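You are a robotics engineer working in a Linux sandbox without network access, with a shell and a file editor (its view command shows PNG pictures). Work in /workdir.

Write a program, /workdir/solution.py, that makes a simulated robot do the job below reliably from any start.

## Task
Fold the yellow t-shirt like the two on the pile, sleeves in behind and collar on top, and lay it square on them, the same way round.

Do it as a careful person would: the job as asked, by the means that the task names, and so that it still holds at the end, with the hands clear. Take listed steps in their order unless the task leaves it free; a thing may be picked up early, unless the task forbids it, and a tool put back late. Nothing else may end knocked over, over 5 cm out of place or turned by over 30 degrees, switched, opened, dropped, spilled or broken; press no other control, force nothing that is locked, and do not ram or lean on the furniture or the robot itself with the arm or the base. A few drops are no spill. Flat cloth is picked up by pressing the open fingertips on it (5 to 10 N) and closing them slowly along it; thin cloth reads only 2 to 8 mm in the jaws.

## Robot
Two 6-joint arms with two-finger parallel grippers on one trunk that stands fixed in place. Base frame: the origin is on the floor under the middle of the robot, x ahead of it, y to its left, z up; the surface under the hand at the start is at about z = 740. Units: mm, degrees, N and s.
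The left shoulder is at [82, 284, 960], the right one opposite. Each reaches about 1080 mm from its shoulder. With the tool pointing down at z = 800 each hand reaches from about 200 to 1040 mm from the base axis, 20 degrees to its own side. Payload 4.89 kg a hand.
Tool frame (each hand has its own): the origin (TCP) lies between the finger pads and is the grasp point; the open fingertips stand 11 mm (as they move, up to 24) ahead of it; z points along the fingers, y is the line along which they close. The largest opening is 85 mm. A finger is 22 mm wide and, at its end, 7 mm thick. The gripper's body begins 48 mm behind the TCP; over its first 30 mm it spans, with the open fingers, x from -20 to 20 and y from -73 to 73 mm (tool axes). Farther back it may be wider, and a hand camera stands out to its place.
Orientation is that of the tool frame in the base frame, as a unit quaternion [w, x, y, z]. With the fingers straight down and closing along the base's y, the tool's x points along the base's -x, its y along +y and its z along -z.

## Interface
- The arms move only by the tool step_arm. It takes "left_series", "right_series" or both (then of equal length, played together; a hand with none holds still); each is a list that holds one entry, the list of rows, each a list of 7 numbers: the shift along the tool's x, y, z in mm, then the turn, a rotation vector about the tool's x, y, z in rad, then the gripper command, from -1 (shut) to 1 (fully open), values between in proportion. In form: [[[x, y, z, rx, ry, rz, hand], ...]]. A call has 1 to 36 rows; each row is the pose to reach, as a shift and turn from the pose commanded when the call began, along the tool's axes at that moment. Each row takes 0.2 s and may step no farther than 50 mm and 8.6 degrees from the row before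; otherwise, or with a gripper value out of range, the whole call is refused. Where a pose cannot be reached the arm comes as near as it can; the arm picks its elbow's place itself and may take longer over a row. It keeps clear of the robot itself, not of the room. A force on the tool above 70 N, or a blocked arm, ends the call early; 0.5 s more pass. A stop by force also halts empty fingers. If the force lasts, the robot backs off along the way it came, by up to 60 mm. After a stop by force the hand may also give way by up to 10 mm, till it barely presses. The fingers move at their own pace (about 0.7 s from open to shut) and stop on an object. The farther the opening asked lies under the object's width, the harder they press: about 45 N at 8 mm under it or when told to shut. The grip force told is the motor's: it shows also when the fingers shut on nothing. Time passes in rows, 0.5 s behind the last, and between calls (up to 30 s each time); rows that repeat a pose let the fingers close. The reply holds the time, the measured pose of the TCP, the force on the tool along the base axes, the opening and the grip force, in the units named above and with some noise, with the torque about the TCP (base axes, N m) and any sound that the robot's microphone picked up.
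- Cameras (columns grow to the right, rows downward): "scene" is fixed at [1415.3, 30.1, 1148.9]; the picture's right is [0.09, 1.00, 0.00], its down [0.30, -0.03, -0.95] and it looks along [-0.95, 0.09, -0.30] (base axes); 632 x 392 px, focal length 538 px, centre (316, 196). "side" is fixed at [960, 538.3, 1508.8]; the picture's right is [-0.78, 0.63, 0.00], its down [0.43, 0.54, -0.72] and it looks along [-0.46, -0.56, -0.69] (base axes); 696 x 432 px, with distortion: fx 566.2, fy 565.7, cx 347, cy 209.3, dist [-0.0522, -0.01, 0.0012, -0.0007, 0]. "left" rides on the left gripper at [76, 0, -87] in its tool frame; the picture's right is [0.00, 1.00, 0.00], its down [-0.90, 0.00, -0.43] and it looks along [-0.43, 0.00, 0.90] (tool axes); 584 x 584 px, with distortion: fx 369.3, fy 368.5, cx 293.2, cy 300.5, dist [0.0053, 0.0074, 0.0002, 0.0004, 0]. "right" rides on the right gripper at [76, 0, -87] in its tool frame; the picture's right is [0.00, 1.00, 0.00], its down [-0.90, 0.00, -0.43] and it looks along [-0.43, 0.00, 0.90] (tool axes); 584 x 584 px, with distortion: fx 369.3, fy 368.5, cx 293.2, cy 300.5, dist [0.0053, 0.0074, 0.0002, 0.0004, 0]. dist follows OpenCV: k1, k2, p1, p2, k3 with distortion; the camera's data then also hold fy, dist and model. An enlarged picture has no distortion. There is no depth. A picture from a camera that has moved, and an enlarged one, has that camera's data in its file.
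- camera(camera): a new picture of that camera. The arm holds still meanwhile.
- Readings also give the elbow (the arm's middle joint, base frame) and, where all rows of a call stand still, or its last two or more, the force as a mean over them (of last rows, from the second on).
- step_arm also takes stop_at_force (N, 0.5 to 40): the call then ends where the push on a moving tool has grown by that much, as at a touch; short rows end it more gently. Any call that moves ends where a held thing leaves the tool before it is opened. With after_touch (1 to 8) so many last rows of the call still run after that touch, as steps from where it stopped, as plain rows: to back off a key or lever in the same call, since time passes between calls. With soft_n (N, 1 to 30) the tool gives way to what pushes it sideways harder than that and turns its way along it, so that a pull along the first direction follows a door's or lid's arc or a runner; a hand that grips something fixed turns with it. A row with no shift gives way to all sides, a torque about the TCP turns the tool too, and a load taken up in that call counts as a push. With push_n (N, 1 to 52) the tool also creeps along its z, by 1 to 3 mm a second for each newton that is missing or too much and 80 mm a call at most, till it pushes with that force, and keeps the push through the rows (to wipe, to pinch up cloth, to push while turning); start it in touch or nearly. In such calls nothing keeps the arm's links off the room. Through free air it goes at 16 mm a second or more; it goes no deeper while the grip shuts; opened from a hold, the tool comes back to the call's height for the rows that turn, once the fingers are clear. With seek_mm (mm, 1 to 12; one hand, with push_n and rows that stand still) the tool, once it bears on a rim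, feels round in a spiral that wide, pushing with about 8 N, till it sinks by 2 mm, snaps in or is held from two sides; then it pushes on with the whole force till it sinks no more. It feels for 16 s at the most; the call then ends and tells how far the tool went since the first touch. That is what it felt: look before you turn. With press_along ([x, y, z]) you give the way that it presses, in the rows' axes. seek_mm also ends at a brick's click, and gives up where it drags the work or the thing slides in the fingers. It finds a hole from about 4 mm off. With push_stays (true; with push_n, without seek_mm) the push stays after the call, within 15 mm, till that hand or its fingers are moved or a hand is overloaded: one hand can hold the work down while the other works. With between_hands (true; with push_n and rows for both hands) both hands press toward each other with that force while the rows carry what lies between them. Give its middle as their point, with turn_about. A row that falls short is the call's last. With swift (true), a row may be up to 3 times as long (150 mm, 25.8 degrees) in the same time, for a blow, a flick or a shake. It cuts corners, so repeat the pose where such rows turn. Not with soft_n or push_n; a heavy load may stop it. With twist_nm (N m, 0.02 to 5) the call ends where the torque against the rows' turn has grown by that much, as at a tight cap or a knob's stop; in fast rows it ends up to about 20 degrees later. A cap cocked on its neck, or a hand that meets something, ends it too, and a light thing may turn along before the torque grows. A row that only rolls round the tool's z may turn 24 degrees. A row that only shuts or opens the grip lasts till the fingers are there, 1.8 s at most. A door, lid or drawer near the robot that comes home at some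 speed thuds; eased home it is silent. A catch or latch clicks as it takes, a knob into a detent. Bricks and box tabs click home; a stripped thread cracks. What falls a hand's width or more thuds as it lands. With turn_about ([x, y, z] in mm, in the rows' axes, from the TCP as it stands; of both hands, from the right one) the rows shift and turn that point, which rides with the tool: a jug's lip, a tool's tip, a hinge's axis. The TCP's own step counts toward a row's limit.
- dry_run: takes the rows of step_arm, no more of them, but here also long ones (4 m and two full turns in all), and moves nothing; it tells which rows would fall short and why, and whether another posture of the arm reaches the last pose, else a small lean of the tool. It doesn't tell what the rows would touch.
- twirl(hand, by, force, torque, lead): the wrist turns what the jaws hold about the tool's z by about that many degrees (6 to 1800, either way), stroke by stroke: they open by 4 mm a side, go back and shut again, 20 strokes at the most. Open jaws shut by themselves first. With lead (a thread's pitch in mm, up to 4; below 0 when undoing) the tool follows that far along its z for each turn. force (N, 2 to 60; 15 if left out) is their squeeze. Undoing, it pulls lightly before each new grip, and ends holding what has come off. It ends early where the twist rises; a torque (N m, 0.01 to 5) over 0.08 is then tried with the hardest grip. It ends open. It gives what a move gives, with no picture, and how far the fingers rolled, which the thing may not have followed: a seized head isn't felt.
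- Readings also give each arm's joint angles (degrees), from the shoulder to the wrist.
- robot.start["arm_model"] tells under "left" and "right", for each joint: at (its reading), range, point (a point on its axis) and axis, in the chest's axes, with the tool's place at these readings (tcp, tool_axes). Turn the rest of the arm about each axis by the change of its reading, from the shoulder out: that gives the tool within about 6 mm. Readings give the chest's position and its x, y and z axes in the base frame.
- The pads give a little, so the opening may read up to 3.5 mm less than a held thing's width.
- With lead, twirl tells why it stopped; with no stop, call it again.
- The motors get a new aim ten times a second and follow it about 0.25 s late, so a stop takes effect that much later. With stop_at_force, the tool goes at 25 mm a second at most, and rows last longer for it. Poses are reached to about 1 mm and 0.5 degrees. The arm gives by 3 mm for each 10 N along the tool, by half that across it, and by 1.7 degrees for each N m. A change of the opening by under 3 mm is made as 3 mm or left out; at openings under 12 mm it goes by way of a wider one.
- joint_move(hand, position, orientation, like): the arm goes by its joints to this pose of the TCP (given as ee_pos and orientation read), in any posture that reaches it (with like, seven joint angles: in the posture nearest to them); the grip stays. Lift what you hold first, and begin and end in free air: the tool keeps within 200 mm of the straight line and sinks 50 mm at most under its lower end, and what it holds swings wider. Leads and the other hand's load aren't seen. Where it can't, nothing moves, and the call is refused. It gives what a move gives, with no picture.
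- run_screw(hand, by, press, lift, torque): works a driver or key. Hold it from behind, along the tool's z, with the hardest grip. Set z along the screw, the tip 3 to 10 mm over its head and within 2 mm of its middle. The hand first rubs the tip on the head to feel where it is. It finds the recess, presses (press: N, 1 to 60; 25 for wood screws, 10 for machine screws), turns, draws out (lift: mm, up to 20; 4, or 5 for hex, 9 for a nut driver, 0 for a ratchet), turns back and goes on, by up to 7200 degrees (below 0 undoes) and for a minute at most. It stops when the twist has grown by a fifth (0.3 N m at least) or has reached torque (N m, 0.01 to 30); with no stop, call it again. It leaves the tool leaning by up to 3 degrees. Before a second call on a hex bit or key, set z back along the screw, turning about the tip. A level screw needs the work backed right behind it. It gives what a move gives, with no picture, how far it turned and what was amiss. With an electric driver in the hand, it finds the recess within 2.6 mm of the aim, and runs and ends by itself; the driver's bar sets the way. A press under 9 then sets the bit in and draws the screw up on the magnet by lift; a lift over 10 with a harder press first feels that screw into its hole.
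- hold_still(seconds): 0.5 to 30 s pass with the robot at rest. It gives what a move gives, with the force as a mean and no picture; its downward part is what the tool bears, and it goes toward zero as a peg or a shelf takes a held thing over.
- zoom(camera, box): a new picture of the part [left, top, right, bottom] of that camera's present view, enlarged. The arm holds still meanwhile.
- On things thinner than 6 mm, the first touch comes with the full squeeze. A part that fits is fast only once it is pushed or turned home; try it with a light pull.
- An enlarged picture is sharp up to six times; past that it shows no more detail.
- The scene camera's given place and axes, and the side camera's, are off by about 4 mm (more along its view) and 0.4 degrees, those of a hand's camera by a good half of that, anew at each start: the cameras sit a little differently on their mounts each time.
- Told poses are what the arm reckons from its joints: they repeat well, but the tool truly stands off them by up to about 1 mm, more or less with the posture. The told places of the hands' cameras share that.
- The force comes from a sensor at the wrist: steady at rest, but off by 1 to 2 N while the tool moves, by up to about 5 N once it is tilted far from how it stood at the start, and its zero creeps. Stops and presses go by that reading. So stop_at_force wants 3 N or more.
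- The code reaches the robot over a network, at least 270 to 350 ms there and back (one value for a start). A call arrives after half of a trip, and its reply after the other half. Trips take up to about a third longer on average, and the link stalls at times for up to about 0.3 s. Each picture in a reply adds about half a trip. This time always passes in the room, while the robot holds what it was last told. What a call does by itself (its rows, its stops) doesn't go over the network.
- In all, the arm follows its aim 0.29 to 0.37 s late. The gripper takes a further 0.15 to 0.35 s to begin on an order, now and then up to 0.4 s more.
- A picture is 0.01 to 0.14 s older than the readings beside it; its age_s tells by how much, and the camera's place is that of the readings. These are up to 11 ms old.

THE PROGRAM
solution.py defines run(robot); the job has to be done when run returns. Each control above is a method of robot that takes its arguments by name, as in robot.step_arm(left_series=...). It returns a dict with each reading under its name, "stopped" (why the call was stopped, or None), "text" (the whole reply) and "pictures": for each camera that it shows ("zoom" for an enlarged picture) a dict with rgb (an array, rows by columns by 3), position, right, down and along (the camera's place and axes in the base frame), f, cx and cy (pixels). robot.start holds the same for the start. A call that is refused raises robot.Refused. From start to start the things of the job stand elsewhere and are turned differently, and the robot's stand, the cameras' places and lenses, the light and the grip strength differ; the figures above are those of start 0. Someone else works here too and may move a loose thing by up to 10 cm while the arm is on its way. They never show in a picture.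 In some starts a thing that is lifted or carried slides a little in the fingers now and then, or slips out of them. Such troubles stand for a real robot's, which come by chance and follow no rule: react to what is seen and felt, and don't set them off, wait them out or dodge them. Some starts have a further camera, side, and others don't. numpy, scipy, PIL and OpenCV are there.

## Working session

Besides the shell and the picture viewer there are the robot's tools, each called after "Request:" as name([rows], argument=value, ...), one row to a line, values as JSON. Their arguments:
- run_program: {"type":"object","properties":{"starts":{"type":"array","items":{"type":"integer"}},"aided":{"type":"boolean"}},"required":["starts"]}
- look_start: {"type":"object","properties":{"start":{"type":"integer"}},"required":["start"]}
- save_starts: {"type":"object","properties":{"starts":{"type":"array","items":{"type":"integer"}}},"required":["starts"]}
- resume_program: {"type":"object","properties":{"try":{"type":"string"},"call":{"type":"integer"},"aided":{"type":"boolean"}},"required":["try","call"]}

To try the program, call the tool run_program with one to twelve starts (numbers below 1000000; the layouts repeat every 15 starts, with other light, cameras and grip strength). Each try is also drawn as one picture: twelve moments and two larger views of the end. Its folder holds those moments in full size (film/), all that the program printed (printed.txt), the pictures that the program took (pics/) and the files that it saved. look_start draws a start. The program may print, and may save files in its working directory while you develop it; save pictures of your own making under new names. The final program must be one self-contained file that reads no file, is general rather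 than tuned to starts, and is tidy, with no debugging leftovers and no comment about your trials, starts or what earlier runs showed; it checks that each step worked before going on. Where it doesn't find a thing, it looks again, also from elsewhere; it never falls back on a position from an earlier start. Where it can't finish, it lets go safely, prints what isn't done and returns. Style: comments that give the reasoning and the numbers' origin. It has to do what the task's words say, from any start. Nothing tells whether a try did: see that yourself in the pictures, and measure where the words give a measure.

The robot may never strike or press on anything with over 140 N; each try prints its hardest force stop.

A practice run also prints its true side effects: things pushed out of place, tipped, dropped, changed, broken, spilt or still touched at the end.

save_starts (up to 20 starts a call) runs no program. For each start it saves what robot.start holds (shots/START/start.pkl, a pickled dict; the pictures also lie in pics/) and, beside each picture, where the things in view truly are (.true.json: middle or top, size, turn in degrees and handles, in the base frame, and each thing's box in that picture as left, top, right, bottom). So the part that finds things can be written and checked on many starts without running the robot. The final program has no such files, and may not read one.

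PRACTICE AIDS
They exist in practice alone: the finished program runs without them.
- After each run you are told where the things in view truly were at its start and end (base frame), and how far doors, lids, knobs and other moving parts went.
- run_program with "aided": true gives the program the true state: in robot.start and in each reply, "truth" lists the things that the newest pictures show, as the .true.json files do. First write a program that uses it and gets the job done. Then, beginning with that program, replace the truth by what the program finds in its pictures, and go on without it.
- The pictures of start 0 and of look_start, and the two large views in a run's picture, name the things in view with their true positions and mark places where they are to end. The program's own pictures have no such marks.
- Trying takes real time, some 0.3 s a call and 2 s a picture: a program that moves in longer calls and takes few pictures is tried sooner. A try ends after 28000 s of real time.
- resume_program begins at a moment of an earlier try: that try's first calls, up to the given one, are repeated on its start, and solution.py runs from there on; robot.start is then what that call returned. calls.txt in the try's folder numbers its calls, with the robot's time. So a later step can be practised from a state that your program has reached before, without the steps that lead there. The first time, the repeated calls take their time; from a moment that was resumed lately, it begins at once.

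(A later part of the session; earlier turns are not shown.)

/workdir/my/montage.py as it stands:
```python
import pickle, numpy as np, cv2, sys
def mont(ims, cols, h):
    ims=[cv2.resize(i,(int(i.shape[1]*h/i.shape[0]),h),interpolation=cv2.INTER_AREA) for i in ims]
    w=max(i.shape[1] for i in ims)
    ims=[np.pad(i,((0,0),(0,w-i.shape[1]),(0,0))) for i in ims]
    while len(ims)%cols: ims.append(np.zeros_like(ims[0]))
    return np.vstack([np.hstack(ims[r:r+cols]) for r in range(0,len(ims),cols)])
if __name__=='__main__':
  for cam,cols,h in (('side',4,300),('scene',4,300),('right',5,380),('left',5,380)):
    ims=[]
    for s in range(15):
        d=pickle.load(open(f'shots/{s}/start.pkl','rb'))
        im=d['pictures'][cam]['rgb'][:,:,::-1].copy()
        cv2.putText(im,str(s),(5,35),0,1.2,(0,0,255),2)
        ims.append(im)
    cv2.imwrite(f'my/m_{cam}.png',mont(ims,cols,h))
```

View /workdir/my/m_side.png

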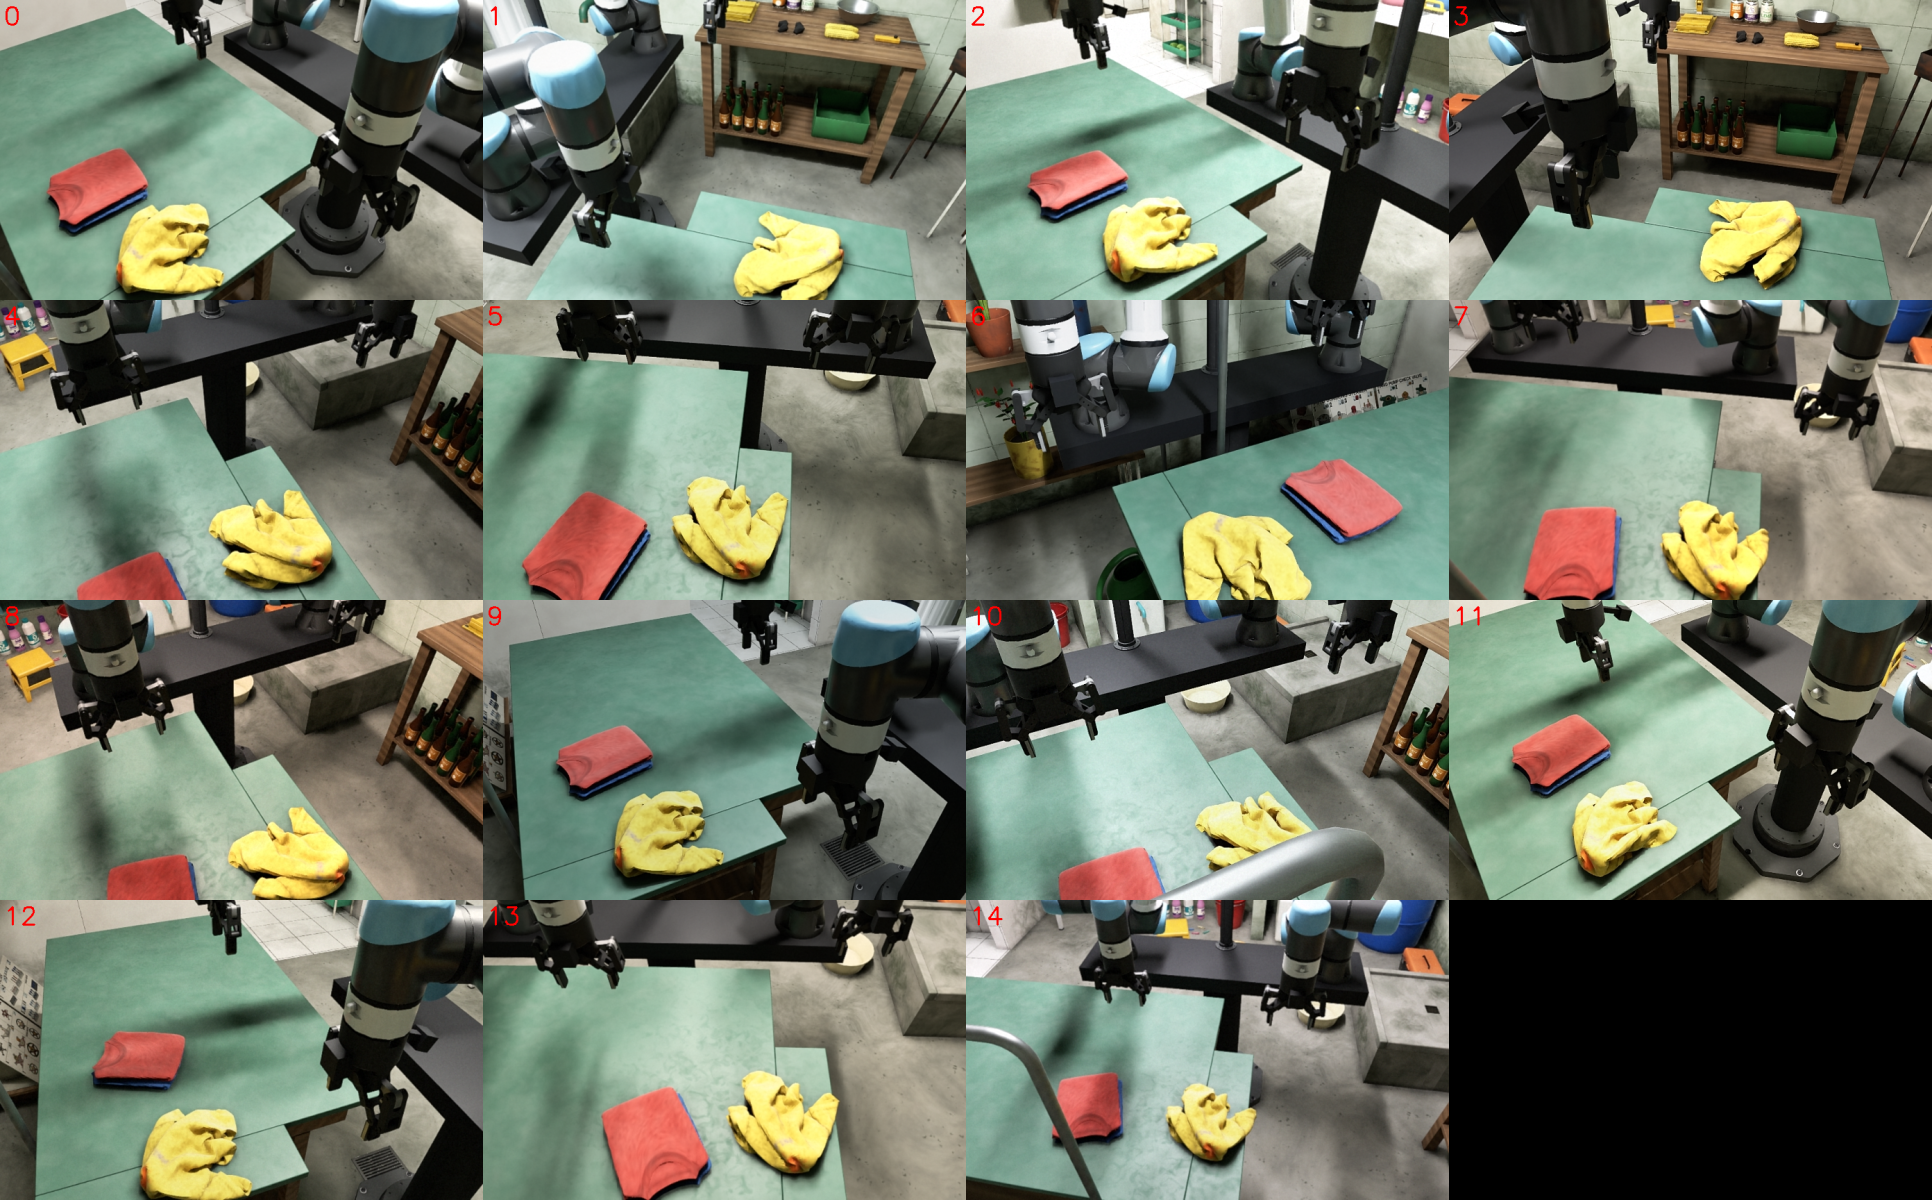

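View /workdir/my/m_scene.png

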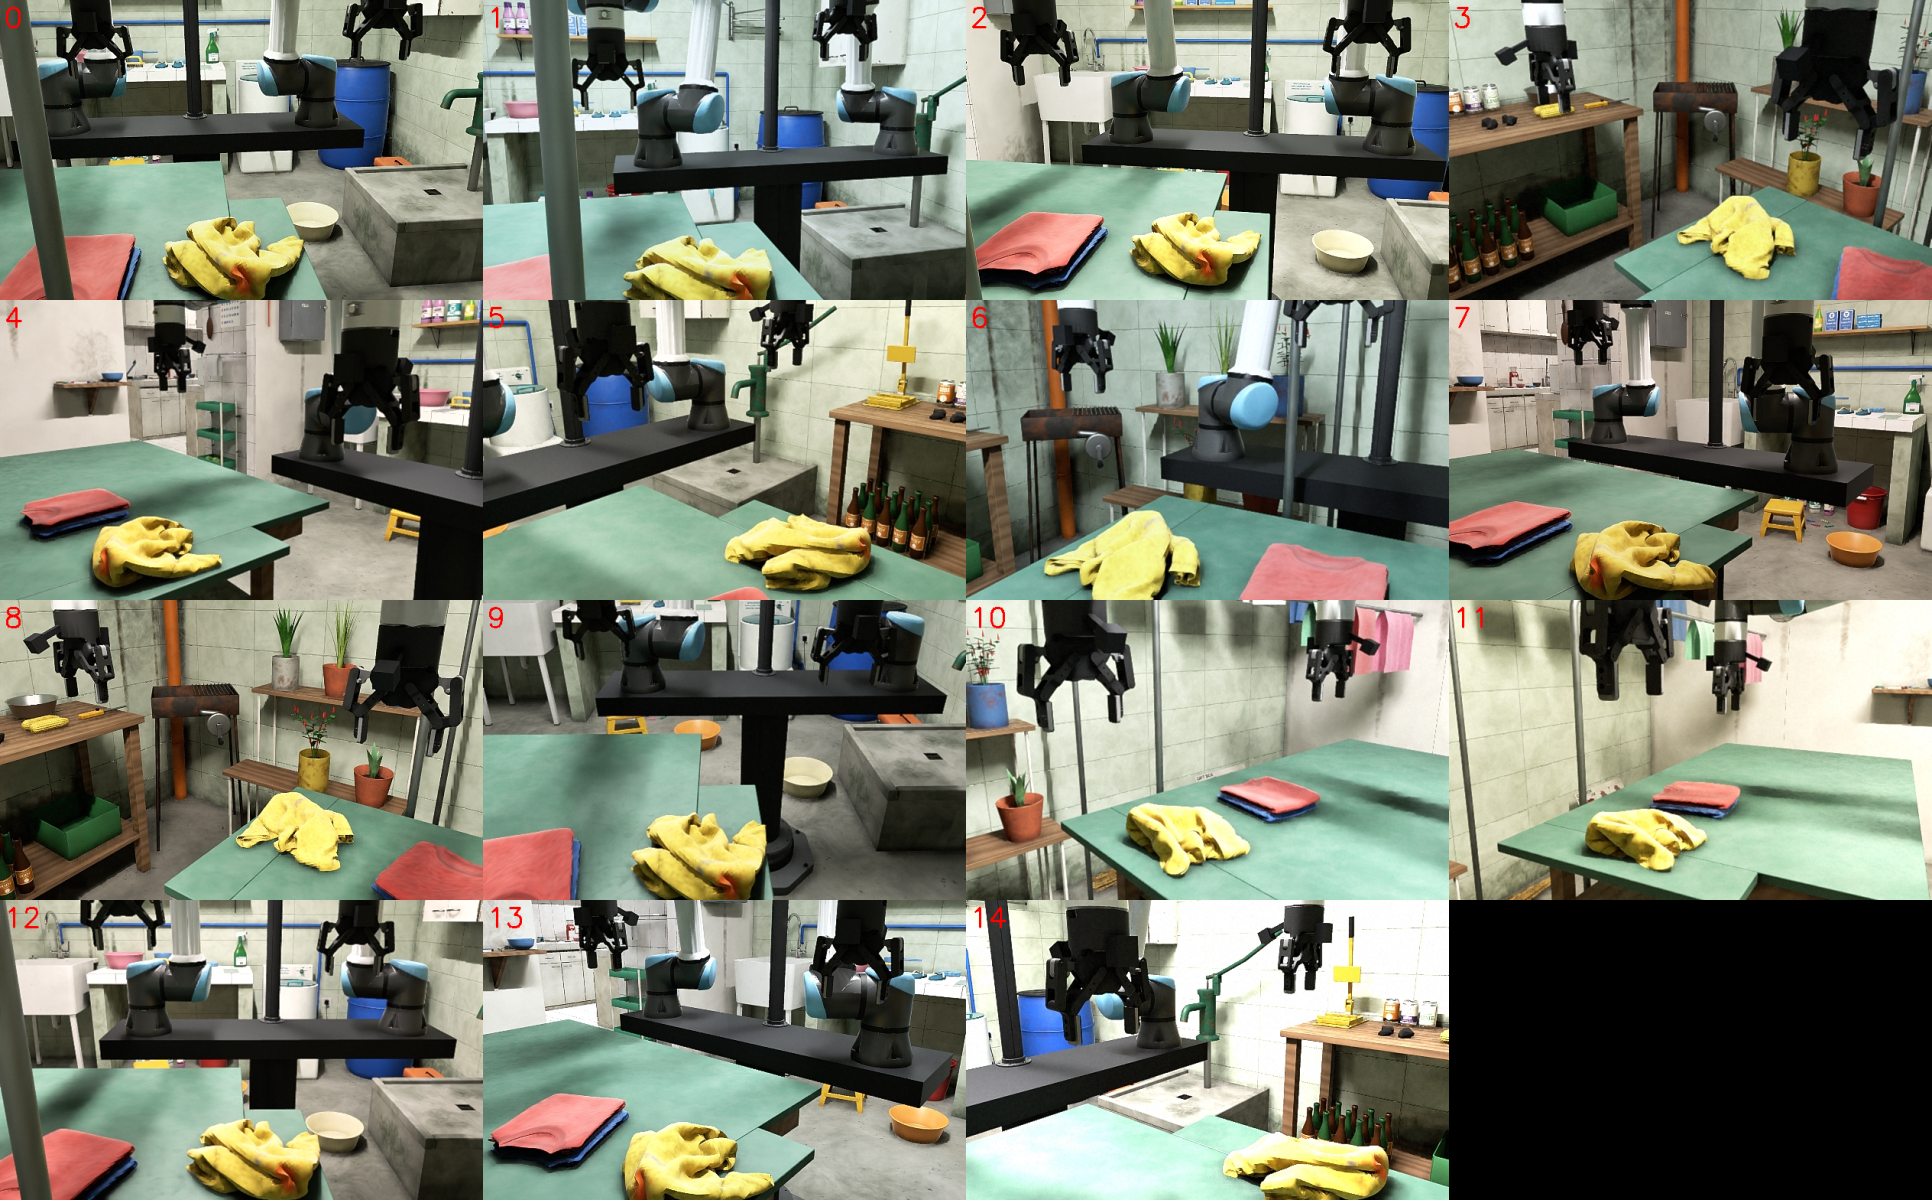

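View /workdir/my/m_right.png

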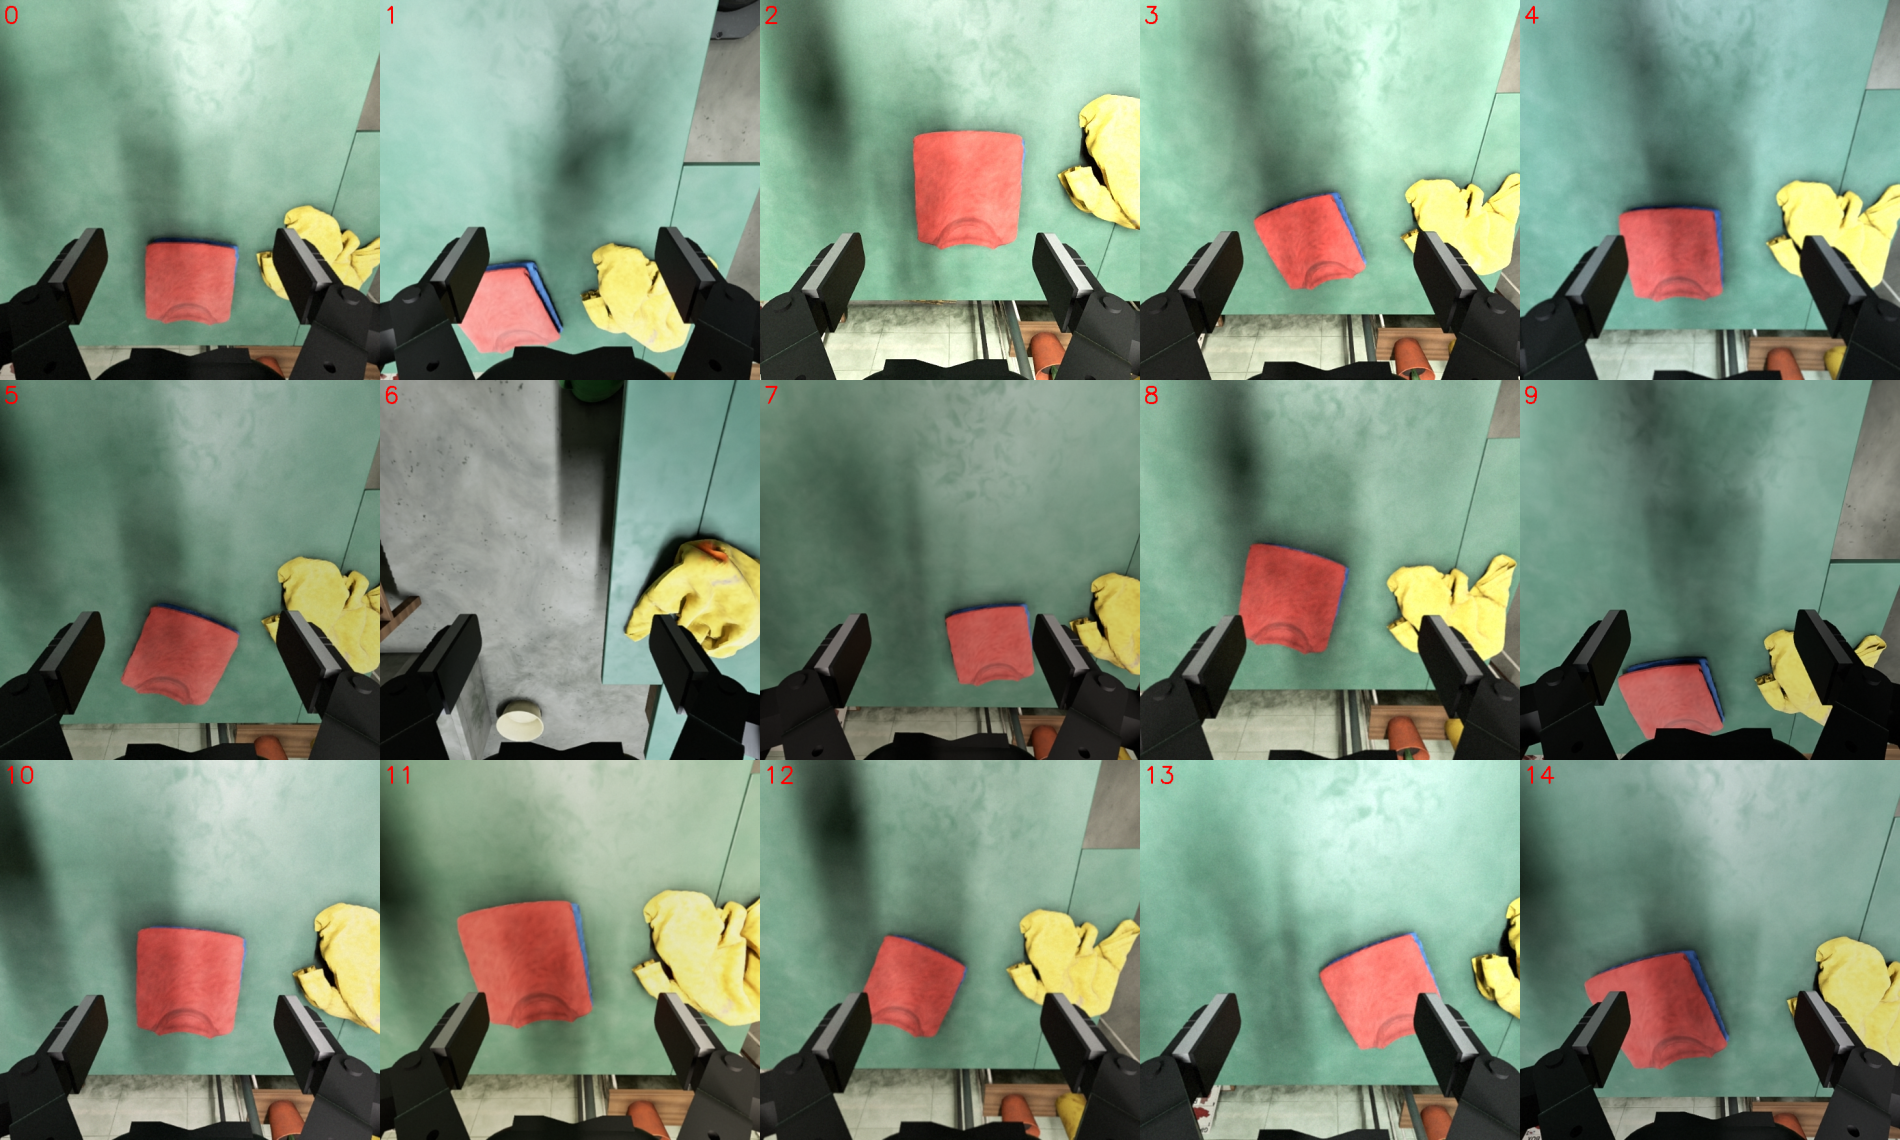

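```bash
cd /workdir; cat > my/ortho0.py <<'E'
import pickle, numpy as np, cv2, sys
sys.path.insert(0,'my')
from montage import mont
def project(p,P):
    d=P-np.asarray(p['position'])
    z=d@np.asarray(p['along']); x=d@np.asarray(p['right'])/z; y=d@np.asarray(p['down'])/z
    r2=x*x+y*y
    if p.get('dist') is not None:
        k1,k2,p1,p2,k3=p['dist']
        g=1+k1*r2+k2*r2**2+k3*r2**3
        x,y=x*g+2*p1*x*y+p2*(r2+2*x*x), y*g+p1*(r2+2*y*y)+2*p2*x*y
    u=p['cx']+p['f']*x; v=p['cy']+p.get('fy',p['f'])*y
    bad=(z<1)|(r2>1.6)
    u[bad]=-1e4
    return u,v
if __name__=='__main__':
  ims=[]
  for s in range(15):
    d=pickle.load(open(f'shots/{s}/start.pkl','rb'))
    res=5
    xs=np.arange(1300,0,-res); ys=np.arange(900,-1500,-res)
    X,Y=np.meshgrid(xs,ys,indexing='ij'); P=np.stack([X,Y,np.full_like(X,740)],-1).astype(float)
    out=np.zeros(X.shape+(3,),np.uint8)
    for c in ('scene','side','left','right'):
        p=d['pictures'][c]; u,v=project(p,P)
        im=cv2.remap(p['rgb'],u.astype('f4'),v.astype('f4'),1)
        m=(im.max(-1)>50)
        out[m]=im[m]
    out=out[:,:,::-1].copy()
    for x in range(0,1300,200): cv2.line(out,(0,(1300-x)//res),(999,(1300-x)//res),(255,255,255),1)
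    for y in range(-1400,900,200): cv2.line(out,((900-y)//res,0),((900-y)//res,999),(255,255,255) if y else (0,0,255),1)
    cv2.putText(out,str(s),(5,35),0,1.2,(0,0,255),2)
    ims.append(out)
  cv2.imwrite('my/m_ortho.png',mont(ims,4,260))
E
python3 my/ortho0.py; python3 -c "import mujoco; print(mujoco.__version__)"
```

```text
3.10.0
```

View /workdir/my/m_ortho.png

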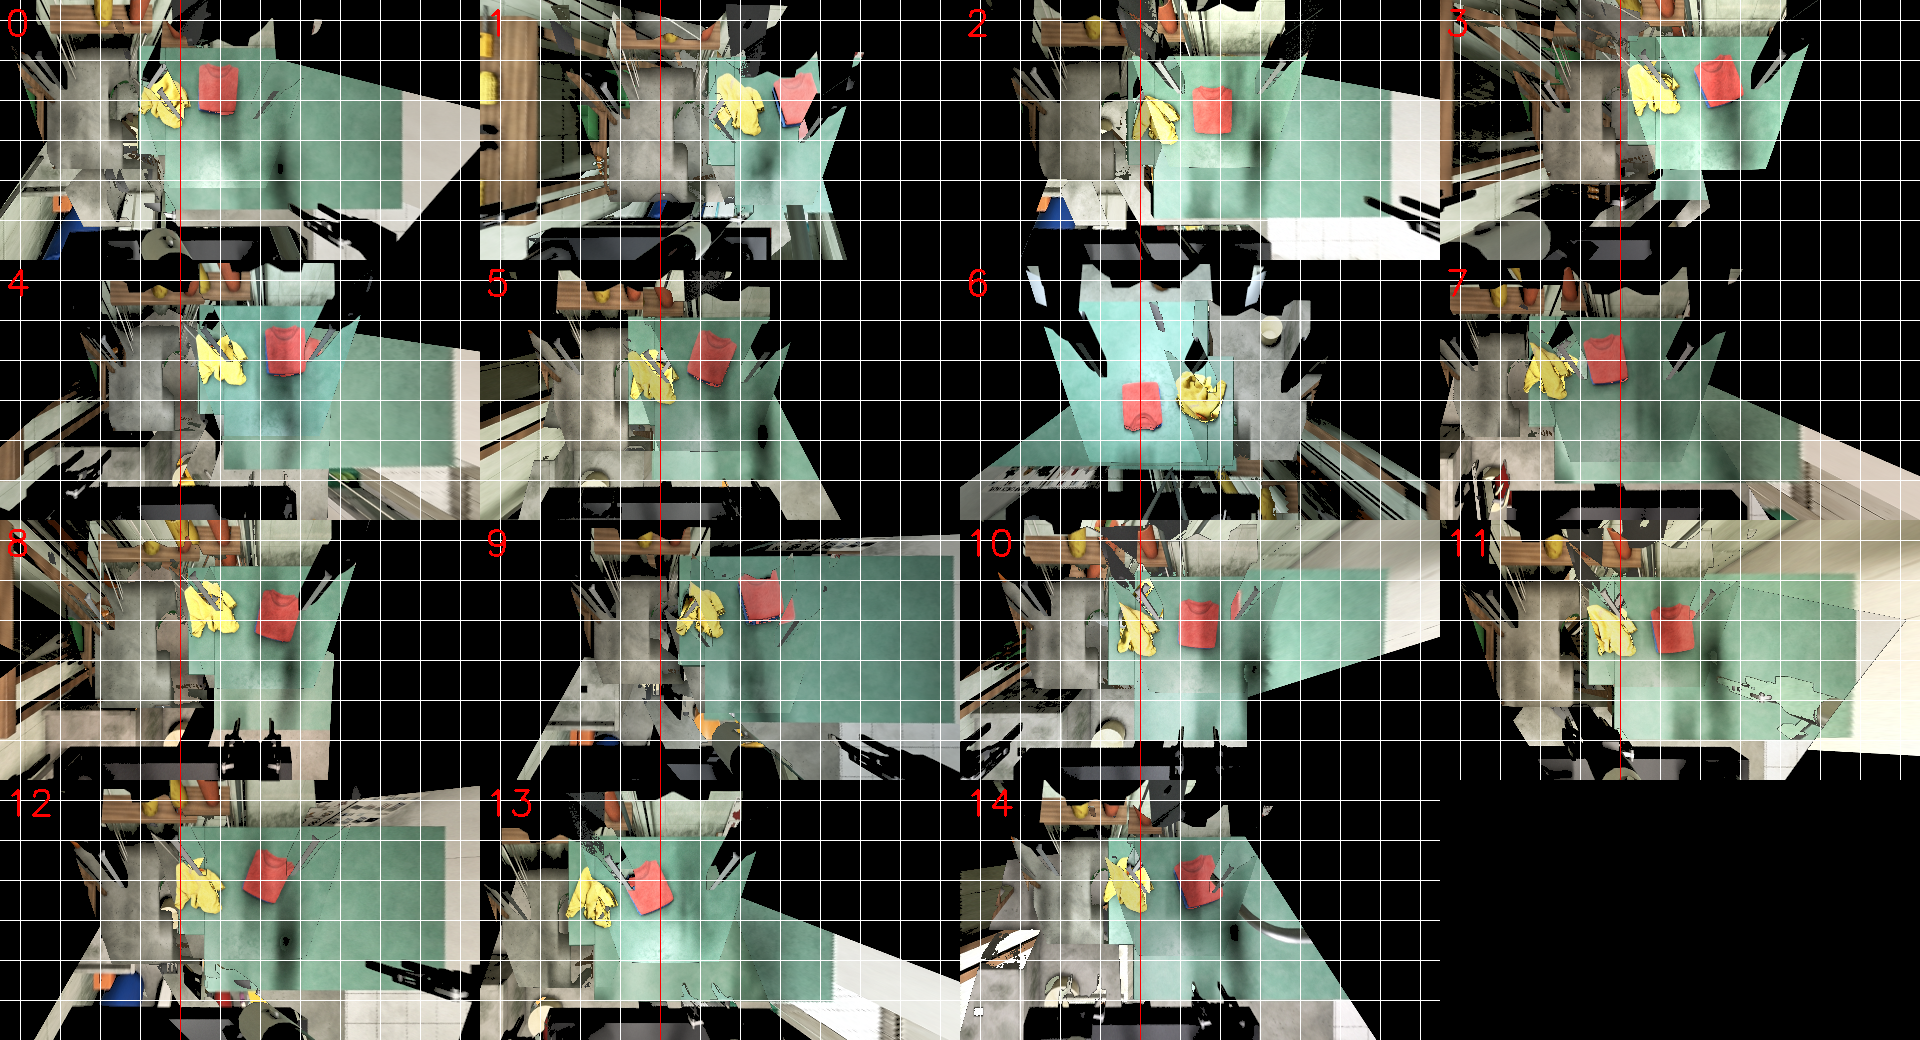

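```bash
cd /workdir; cat > my/lib0.py <<'E'
import time, pickle
import numpy as np, cv2
from scipy.spatial.transform import Rotation as Rot
A=np.array
def quat_R(q): return Rot.from_quat([q[1],q[2],q[3],q[0]]).as_matrix()
def R_quat(R):
    q=Rot.from_matrix(R).as_quat(); return [float(q[3]),float(q[0]),float(q[1]),float(q[2])]
DOWN=np.diag([-1.,1,-1])
def rz(d): return Rot.from_euler('z',d,degrees=True).as_matrix()
def ry(d): return Rot.from_euler('y',d,degrees=True).as_matrix()
def rx(d): return Rot.from_euler('x',d,degrees=True).as_matrix()
def down(yaw=0,pitch=0): return rz(yaw)@ry(pitch)@DOWN
class Bot:
    def __init__(s,robot):
        s.r=robot; s.last=robot.start; s.cmd={}; s.g={}; s.n=0
        for h in('left','right'):
            s.sync(h); w=s.last[h+'_grip_width']; s.g[h]=-1. if w<12 else min(1.,w/42.5-1)
    def pos(s,h): return A(s.last[h+'_ee_pos'],float)
    def rot(s,h): return quat_R(s.last[h+'_orientation'])
    def sync(s,h): s.cmd[h]=(s.pos(h),s.rot(h))
    def path(s,h,ways,v,w=8.):
        p,R=s.cmd[h]; g=s.g[h]; out=[]
        for way in ways:
            q,Q,gg=(list(way)+[None,None])[:3]
            q=p if q is None else A(q,float); Q=R if Q is None else Q; g=g if gg is None else gg
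            rv=Rot.from_matrix(R.T@Q).as_rotvec()
            n=max(1,int(np.ceil(max(np.linalg.norm(q-p)/v,np.degrees(np.linalg.norm(rv))/w))))
            for i in range(1,n+1): out.append((p+(q-p)*i/n,R@Rot.from_rotvec(rv*i/n).as_matrix(),g))
            p,R=q,Q
        return out
    def play(s,paths,**kw):
        n=max(len(p) for p in paths.values())
        paths={h:p+[p[-1]]*(n-len(p)) for h,p in paths.items()}
        for i in range(0,n,36):
            args={}
            for h,pa in paths.items():
                p0,R0=s.cmd[h]
                args[h+'_series']=[[[*map(float,R0.T@(p-p0)),*map(float,Rot.from_matrix(R0.T@R).as_rotvec()),float(g)] for p,R,g in pa[i:i+36]]]
            t0=time.time()
            s.last=s.r.step_arm(**args,**kw)
            for h,pa in paths.items():
                p,R,g=pa[i:i+36][-1]; s.g[h]=g; s.cmd[h]=(p,R)
                if s.last['stopped'] or 'push_n' in kw or np.linalg.norm(s.pos(h)-p)>8: s.sync(h)
                print(f"  t={s.last['t']:.1f} real={time.time()-t0:.1f} {h} {s.pos(h)} want {p.round(1)} F={s.last[h+'_contact_force']} w={s.last[h+'_grip_width']} stop={s.last['stopped']} pics={list(s.last.get('pictures',{}))}")
            if s.last['stopped']: break
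        return s.last
    def go(s,h,*ways,v=45,**kw): return s.play({h:s.path(h,ways,v)},**kw)
    def both(s,l,r,v=45,**kw): return s.play({'left':s.path('left',l,v),'right':s.path('right',r,v)},**kw)
    def pic(s,c):
        t0=time.time(); r=s.r.camera(camera=c); s.last=r
        print('pic',c,round(time.time()-t0,1),[{k:v for k,v in t.items() if k!='box'} for t in s.things(r) if 'yellow' in t['name']])
        return r['pictures'][c]
    def things(s,r):
        t=r.get('truth',[])
        return t if isinstance(t,list) else t.get('things',[])
E
cat > my/e1.py <<'E'
def run(robot):
    b=Bot(robot)
    print(robot.start.get('truth'))
    b.both([((720,250,1100),down(0))],[((500,-350,1150),down(0,20))])
    print(b.last['text'])
    b.go('left',((790,66,1000),down(0,20)))
    b.pic('left')
    b.go('left',((790,66,900),down(0,0)))
    b.go('left',((790,66,730),),stop_at_force=6)
    print(b.last['text'])
    b.go('left',*[(None,None,g) for g in np.linspace(1,-1,10)],*[(None,None,-1)]*3,push_n=7)
    print(b.last['text'])
    b.go('left',((790,66,1250),))
    b.pic('scene');b.pic('side')
    b.go('left',((550,0,1300),))
    b.pic('scene');b.pic('side')
    b.go('right',((450,-450,1100),rz(80)@ry(-65)@DOWN))
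    b.pic('right')
    print(robot.dry_run(left_series=[[[-600,0,0,0,0,0,-1]]])['text'])
E
cat my/lib0.py my/e1.py > solution.py
```

```text
(no output)
```

Request:
run_program(starts=[0], aided=true)

```text
start 0: the program ran to its end; ended at 33 s after 15 calls; force stops 0; side effects: child tee is still touched; picture: runs/002_start0/film.png
truly, at the start (base frame, mm): yellow t-shirt middle [801.0, 66.0, 762.0], its own corners (two of the hem, then the upper outer ends) [[767.0, 85.0, 742.0], [749.0, 69.0, 742.0], [782.0, -23.0, 741.0], [730.0, 183.0, 743.0]], the middle of its top edge [817.0, 114.0, 741.0], 27% lying open; folded red t-shirt middle [839.0, -186.0, 771.0], turned -93.0 degrees; folded blue t-shirt middle [849.0, -187.0, 750.0], turned -96.0 degrees
truly, at the end (base frame, mm): yellow t-shirt middle [564.0, 0.0, 1263.0], its own corners (two of the hem, then the upper outer ends) [[515.0, 10.0, 1258.0], [507.0, 1.0, 1245.0], [579.0, -48.0, 1168.0], [537.0, 3.0, 1156.0]], the middle of its top edge [580.0, -1.0, 1251.0], 15% lying open
.1, 1383.9]
left joints allow a turn about the tool's z of: [190.0, -150.0]
chest position: [-0.4, 0.1, 960.1]
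chest axes: [[1.0, 0.0, 0.0002], [0.0, 1.0, 0.0], [-0.0002, 0.0, 1.0]]
  t=23.9 real=40.8 left [ 789.9   67.3 1141. ] want [ 790.   66. 1250.] F=[-0.3, 0.2, -0.7] w=14.5 stop=None pics=[]
pic scene 5.3 [{'name': 'yellow t-shirt', 'centre': [803.0, 66.0, 1104.0], 'corners': [[684.0, 27.0, 1052.0], [898.0, 43.0, 1120.0], [893.0, 113.0, 1138.0], [693.0, 100.0, 1089.0]], 'top_z': 1166.0, 'own_corners': [[755.0, 76.0, 1099.0], [747.0, 68.0, 1086.0], [819.0, 18.0, 1009.0], [778.0, 69.0, 997.0]], 'lies_open': 0.15, 'neck': [820.0, 65.0, 1092.0]}]
pic side 7.3 [{'name': 'yellow t-shirt', 'centre': [804.0, 66.0, 1104.0], 'corners': [[685.0, 26.0, 1052.0], [898.0, 42.0, 1120.0], [893.0, 113.0, 1138.0], [693.0, 100.0, 1088.0]], 'top_z': 1166.0, 'own_corners': [[755.0, 76.0, 1099.0], [747.0, 67.0, 1086.0], [818.0, 18.0, 1009.0], [778.0, 69.0, 997.0]], 'lies_open': 0.15, 'neck': [820.0, 65.0, 1092.0]}]
  t=27.3 real=30.5 left [5.5000e+02 5.0000e-01 1.3001e+03] want [ 550.    0. 1300.] F=[0.1, -0.1, -0.7] w=14.5 stop=None pics=[]
pic scene 4.3 [{'name': 'yellow t-shirt', 'centre': [563.0, 0.0, 1264.0], 'corners': [[446.0, -41.0, 1210.0], [658.0, -24.0, 1279.0], [652.0, 47.0, 1298.0], [453.0, 33.0, 1247.0]], 'top_z': 1325.0, 'own_corners': [[515.0, 9.0, 1259.0], [507.0, 1.0, 1246.0], [579.0, -46.0, 1168.0], [537.0, 4.0, 1157.0]], 'lies_open': 0.15, 'neck': [580.0, -1.0, 1251.0]}]
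pic side 6.4 [{'name': 'yellow t-shirt', 'centre': [563.0, 0.0, 1263.0], 'corners': [[446.0, -40.0, 1210.0], [658.0, -24.0, 1279.0], [653.0, 47.0, 1298.0], [453.0, 34.0, 1247.0]], 'top_z': 1325.0, 'own_corners': [[515.0, 10.0, 1259.0], [507.0, 1.0, 1245.0], [578.0, -49.0, 1168.0], [537.0, 2.0, 1156.0]], 'lies_open': 0.15, 'neck': [580.0, -1.0, 1251.0]}]
  t=32.1 real=49.0 right [ 450.  -450.  1101.1] want [ 450. -450. 1100.] F=[-3.6, 4.5, -1.5] w=85.1 stop=None pics=[]
pic right 6.4 [{'name': 'yellow t-shirt', 'centre': [564.0, 0.0, 1263.0], 'corners': [[446.0, -41.0, 1210.0], [658.0, -24.0, 1279.0], [653.0, 47.0, 1297.0], [454.0, 33.0, 1246.0]], 'top_z': 1325.0, 'own_corners': [[515.0, 10.0, 1258.0], [507.0, 1.0, 1245.0], [579.0, -47.0, 1168.0], [537.0, 3.0, 1156.0]], 'lies_open': 0.15, 'neck': [580.0, -1.0, 1251.0]}]
left hand would fall short: row 1 (row 1: joint 3 at its end (1 is at the shoulder); short by 541.0 mm and 0.0 degrees; no clear posture reaches the last pose from here)
```

```bash
cd /workdir; ls -R runs | head -60; cat runs/002_start0/calls.txt; cut -c1-330 runs/002_start0/printed.txt
```

```text
runs:
002_start0

runs/002_start0:
calls.txt
film
film.png
pics
printed.txt
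solution.py

runs/002_start0/film:
00_0s.png
01_5s.png
02_5s.png
03_15s.png
04_21s.png
05_21s.png
06_24s.png
07_24s.png
08_28s.png
09_33s.png
10_33s.png
11_33s.png

runs/002_start0/pics:
000_left.json
000_left.png
000_right.json
000_right.png
000_scene.json
000_scene.png
000_side.json
000_side.png
004_left.json
004_left.png
011_scene.json
011_scene.png
012_side.json
012_side.png
014_scene.json
014_scene.png
015_side.json
015_side.png
017_right.json
017_right.png
1 2.0 s step_arm
2 5.0 s step_arm
3 5.3 s camera
4 8.2 s step_arm
5 15.2 s step_arm
6 21.0 s step_arm
7 23.9 s step_arm
8 24.2 s camera
9 24.7 s camera
10 27.3 s step_arm
11 27.6 s camera
12 28.1 s camera
13 32.1 s step_arm
14 32.4 s camera
15 32.9 s dry_run
[{'name': 'yellow t-shirt', 'centre': [801.0, 66.0, 762.0], 'corners': [[666.0, 13.0, 742.0], [828.0, -33.0, 745.0], [911.0, 107.0, 759.0], [747.0, 209.0, 746.0]], 'top_z': 809.0, 'own_corners': [[767.0, 85.0, 742.0], [749.0, 69.0, 742.0], [782.0, -23.0, 741.0], [730.0, 183.0, 743.0]], 'lies_open': 0.27, 'neck': [817.0, 114.0, 7
  t=2.0 real=2.1 left [ 720.   249.8 1100.1] want [ 720.  250. 1100.] F=[-0.2, 0.0, 0.1] w=85.1 stop=None pics=[]
  t=2.0 real=2.1 right [ 499.7 -350.4 1150.5] want [ 500. -350. 1150.] F=[-1.1, -0.2, 1.0] w=85.1 stop=None pics=[]
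t: 2.0
left_ee_pos: [720.0, 249.8, 1100.1]
left_orientation: [0.0, 0.0, 1.0, 0.0]
left_contact_force: [-0.2, 0.0, 0.1]
left_wrist_torque: [-0.01, -0.01, 0.0]
left_grip_width: 85.1
left_grasp_force: 0.1
left_joint angles: [3.1, 24.5, 0.0, 66.2, 90.7, 90.0, 3.1]
left_elbow: [235.9, 403.0, 1347.2]
right_ee_pos: [499.7, -350.4, 1150.5]
right_orientation: [-0.174, 0.001, 0.985, 0.0]
right_contact_force: [-1.1, -0.2, 1.0]
right_wrist_torque: [0.03, -0.17, -0.04]
right_grip_width: 85.1
right_grasp_force: 0.0
right_joint angles: [-7.1, 3.4, 0.0, 82.6, 66.0, 92.4, -6.6]
right_elbow: [85.8, -416.1, 1383.9]
left joints allow a turn about the tool's z of: [170.0, -170.0]
right joints allow a turn about the tool's z of: [180.0, -160.0]
chest position: [-0.2, 0.0, 960.1]
chest axes: [[1.0, -0.0001, 0.0], [0.0001, 1.0, 0.0001], [0.0, -0.0001, 1.0]]
  t=5.0 real=3.6 left [ 781.1   86.  1009.4] want [ 790.   66. 1000.] F=[0.4, 0.5, 0.6] w=85.1 stop=None pics=[]
pic left 1.9 [{'name': 'yellow t-shirt', 'centre': [801.0, 66.0, 762.0], 'corners': [[666.0, 13.0, 742.0], [828.0, -33.0, 745.0], [911.0, 107.0, 759.0], [747.0, 209.0, 746.0]], 'top_z': 809.0, 'own_corners': [[767.0, 85.0, 742.0], [749.0, 69.0, 742.0], [782.0, -23.0, 741.0], [730.0, 183.0, 743.0]], 'lies_open': 0.27, 'neck': [81
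  t=8.2 real=2.9 left [790.4  65.9 900. ] want [790.  66. 900.] F=[-0.3, -0.2, 0.5] w=85.1 stop=None pics=[]
  t=15.2 real=29.4 left [791.2  65.  758.4] want [790.  66. 730.] F=[-0.2, -0.3, 3.8] w=85.1 stop=stopped in row 4 (left hand): the force on the tool changed by as much as was asked; the commanded pose now lies on the row's line, as far along as the tool got pics=[]
t: 15.2
left_ee_pos: [791.2, 65.0, 758.4]
left_orientation: [0.001, 0.001, 1.0, 0.002]
left_contact_force: [-0.2, -0.3, 3.8]
left_wrist_torque: [0.09, -0.03, 0.02]
left_grip_width: 85.1
left_grasp_force: 0.1
left_joint angles: [16.5, 57.4, 0.0, 61.3, 118.7, 90.3, 16.4]
left_elbow: [402.3, 312.0, 1189.0]
right_ee_pos: [499.9, -350.3, 1150.4]
right_orientation: [-0.174, 0.001, 0.985, -0.001]
right_contact_force: [-0.7, -0.7, 0.6]
right_wrist_torque: [0.08, -0.09, -0.06]
right_grip_width: 85.1
right_grasp_force: 0.0
right_joint angles: [-7.1, 3.5, 0.0, 82.5, 66.0, 92.5, -6.5]
right_elbow: [85.8, -416.1, 1383.9]
left joints allow a turn about the tool's z of: [190.0, -150.0]
chest position: [-0.3, 0.1, 960.1]
chest axes: [[1.0, 0.0, 0.0001], [0.0, 1.0, 0.0], [-0.0001, 0.0, 1.0]]
stopped in row 4 (left hand): the force on the tool changed by as much as was asked; the commanded pose now lies on the row's line, as far along as the tool got
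  t=21.0 real=69.7 left [791.6  65.8 771. ] want [791.2  65.  758.4] F=[0.6, 0.3, 7.2] w=14.9 stop=None pics=[]
t: 21.0
left_ee_pos: [791.6, 65.8, 771.0]
left_orientation: [0.003, -0.001, 1.0, 0.002]
left_contact_force: [0.6, 0.3, 7.2]
left_mean force: [-0.03, 1.03, 9.08]
left_wrist_torque: [0.16, -0.07, 0.04]
left_grip_width: 14.9
left_grasp_force: 45.1
left_joint angles: [16.4, 56.4, 0.0, 61.3, 118.0, 90.3, 16.5]
left_elbow: [397.9, 313.1, 1195.1]
right_ee_pos: [499.9, -350.3, 1150.4]
right_orientation: [-0.174, 0.001, 0.985, -0.001]
right_contact_force: [-0.9, -0.9, 0.7]
right_mean force: [-1.04, -0.9, 0.58]
right_wrist_torque: [0.11, -0.12, -0.08]
right_grip_width: 85.1
right_grasp_force: 0.1
right_joint angles: [-7.1, 3.5, 0.0, 82.5, 66.0, 92.5, -6.5]
right_elbow: [85.8, -416.1, 1383.9]
left joints allow a turn about the tool's z of: [190.0, -150.0]
chest position: [-0.4, 0.1, 960.1]
chest axes: [[1.0, 0.0, 0.0002], [0.0, 1.0, 0.0], [-0.0002, 0.0, 1.0]]
  t=23.9 real=40.8 left [ 789.9   67.3 1141. ] want [ 790.   66. 1250.] F=[-0.3, 0.2, -0.7] w=14.5 stop=None pics=[]
pic scene 5.3 [{'name': 'yellow t-shirt', 'centre': [803.0, 66.0, 1104.0], 'corners': [[684.0, 27.0, 1052.0], [898.0, 43.0, 1120.0], [893.0, 113.0, 1138.0], [693.0, 100.0, 1089.0]], 'top_z': 1166.0, 'own_corners': [[755.0, 76.0, 1099.0], [747.0, 68.0, 1086.0], [819.0, 18.0, 1009.0], [778.0, 69.0, 997.0]], 'lies_open': 0.15, 'nec
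pic side 7.3 [{'name': 'yellow t-shirt', 'centre': [804.0, 66.0, 1104.0], 'corners': [[685.0, 26.0, 1052.0], [898.0, 42.0, 1120.0], [893.0, 113.0, 1138.0], [693.0, 100.0, 1088.0]], 'top_z': 1166.0, 'own_corners': [[755.0, 76.0, 1099.0], [747.0, 67.0, 1086.0], [818.0, 18.0, 1009.0], [778.0, 69.0, 997.0]], 'lies_open': 0.15, 'neck
  t=27.3 real=30.5 left [5.5000e+02 5.0000e-01 1.3001e+03] want [ 550.    0. 1300.] F=[0.1, -0.1, -0.7] w=14.5 stop=None pics=[]
pic scene 4.3 [{'name': 'yellow t-shirt', 'centre': [563.0, 0.0, 1264.0], 'corners': [[446.0, -41.0, 1210.0], [658.0, -24.0, 1279.0], [652.0, 47.0, 1298.0], [453.0, 33.0, 1247.0]], 'top_z': 1325.0, 'own_corners': [[515.0, 9.0, 1259.0], [507.0, 1.0, 1246.0], [579.0, -46.0, 1168.0], [537.0, 4.0, 1157.0]], 'lies_open': 0.15, 'neck'
pic side 6.4 [{'name': 'yellow t-shirt', 'centre': [563.0, 0.0, 1263.0], 'corners': [[446.0, -40.0, 1210.0], [658.0, -24.0, 1279.0], [653.0, 47.0, 1298.0], [453.0, 34.0, 1247.0]], 'top_z': 1325.0, 'own_corners': [[515.0, 10.0, 1259.0], [507.0, 1.0, 1245.0], [578.0, -49.0, 1168.0], [537.0, 2.0, 1156.0]], 'lies_open': 0.15, 'neck'
  t=32.1 real=49.0 right [ 450.  -450.  1101.1] want [ 450. -450. 1100.] F=[-3.6, 4.5, -1.5] w=85.1 stop=None pics=[]
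pic right 6.4 [{'name': 'yellow t-shirt', 'centre': [564.0, 0.0, 1263.0], 'corners': [[446.0, -41.0, 1210.0], [658.0, -24.0, 1279.0], [653.0, 47.0, 1297.0], [454.0, 33.0, 1246.0]], 'top_z': 1325.0, 'own_corners': [[515.0, 10.0, 1258.0], [507.0, 1.0, 1245.0], [579.0, -47.0, 1168.0], [537.0, 3.0, 1156.0]], 'lies_open': 0.15, 'neck
left hand would fall short: row 1 (row 1: joint 3 at its end (1 is at the shoulder); short by 541.0 mm and 0.0 degrees; no clear posture reaches the last pose from here)
```

View /workdir/runs/002_start0/film.png

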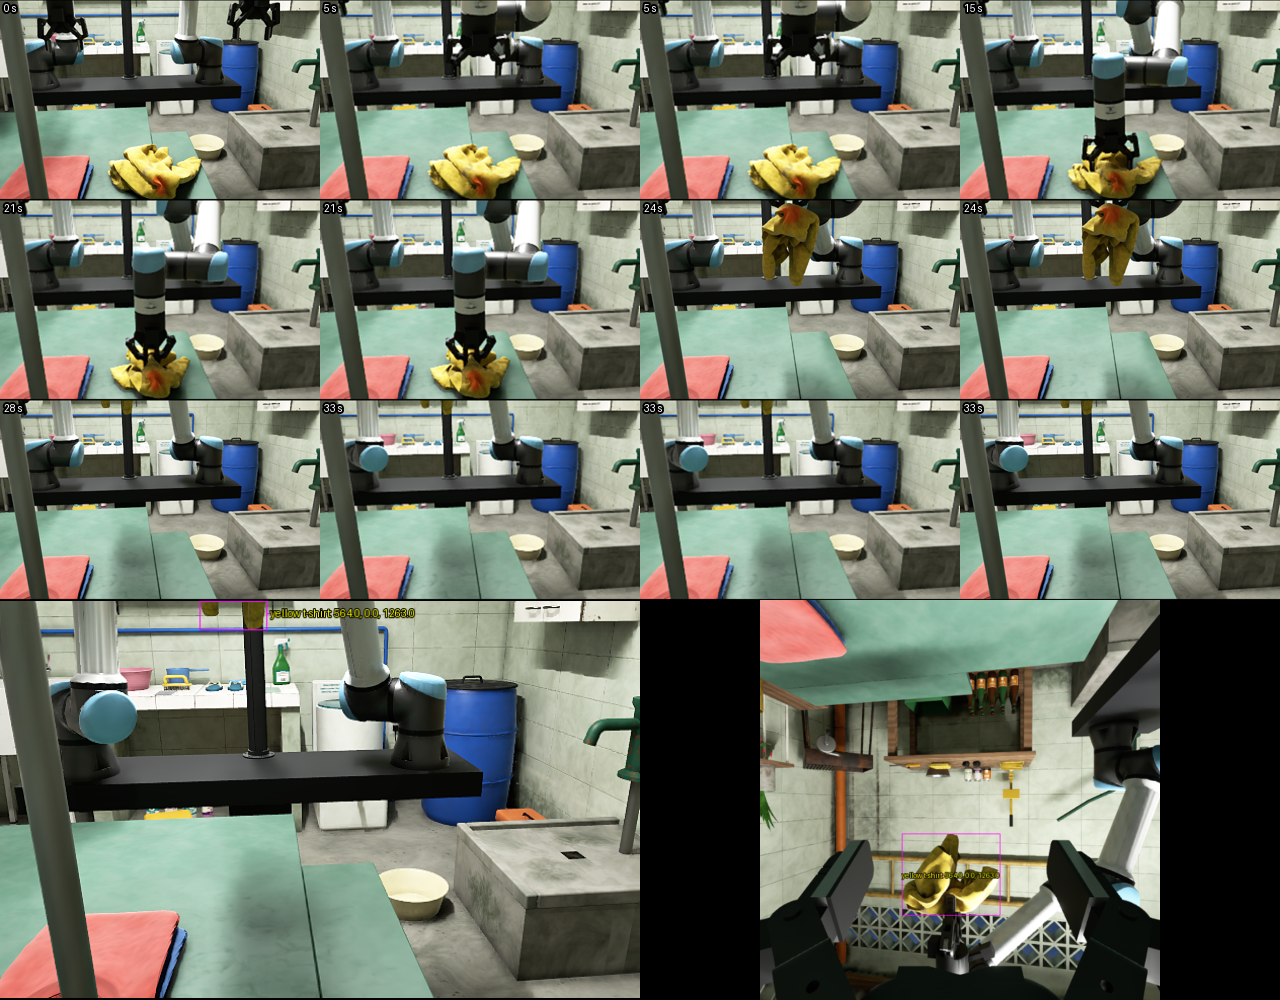

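```bash
cd /workdir; python3 -c "
import cv2,numpy as np
a=cv2.imread('runs/002_start0/pics/004_left.png'); b=cv2.imread('runs/002_start0/pics/011_scene.png'); c=cv2.imread('runs/002_start0/pics/012_side.png'); d=cv2.imread('runs/002_start0/pics/017_right.png')
A=cv2.resize(a,(900,900),interpolation=cv2.INTER_CUBIC)
B=cv2.resize(b[0:200,220:420],(450,450),interpolation=cv2.INTER_CUBIC)
D=cv2.resize(d[320:480,190:350],(450,450),interpolation=cv2.INTER_CUBIC)
cv2.imwrite('my/v.png',np.hstack([A,np.vstack([B,D])]))
"
```

```text
(no output)
```

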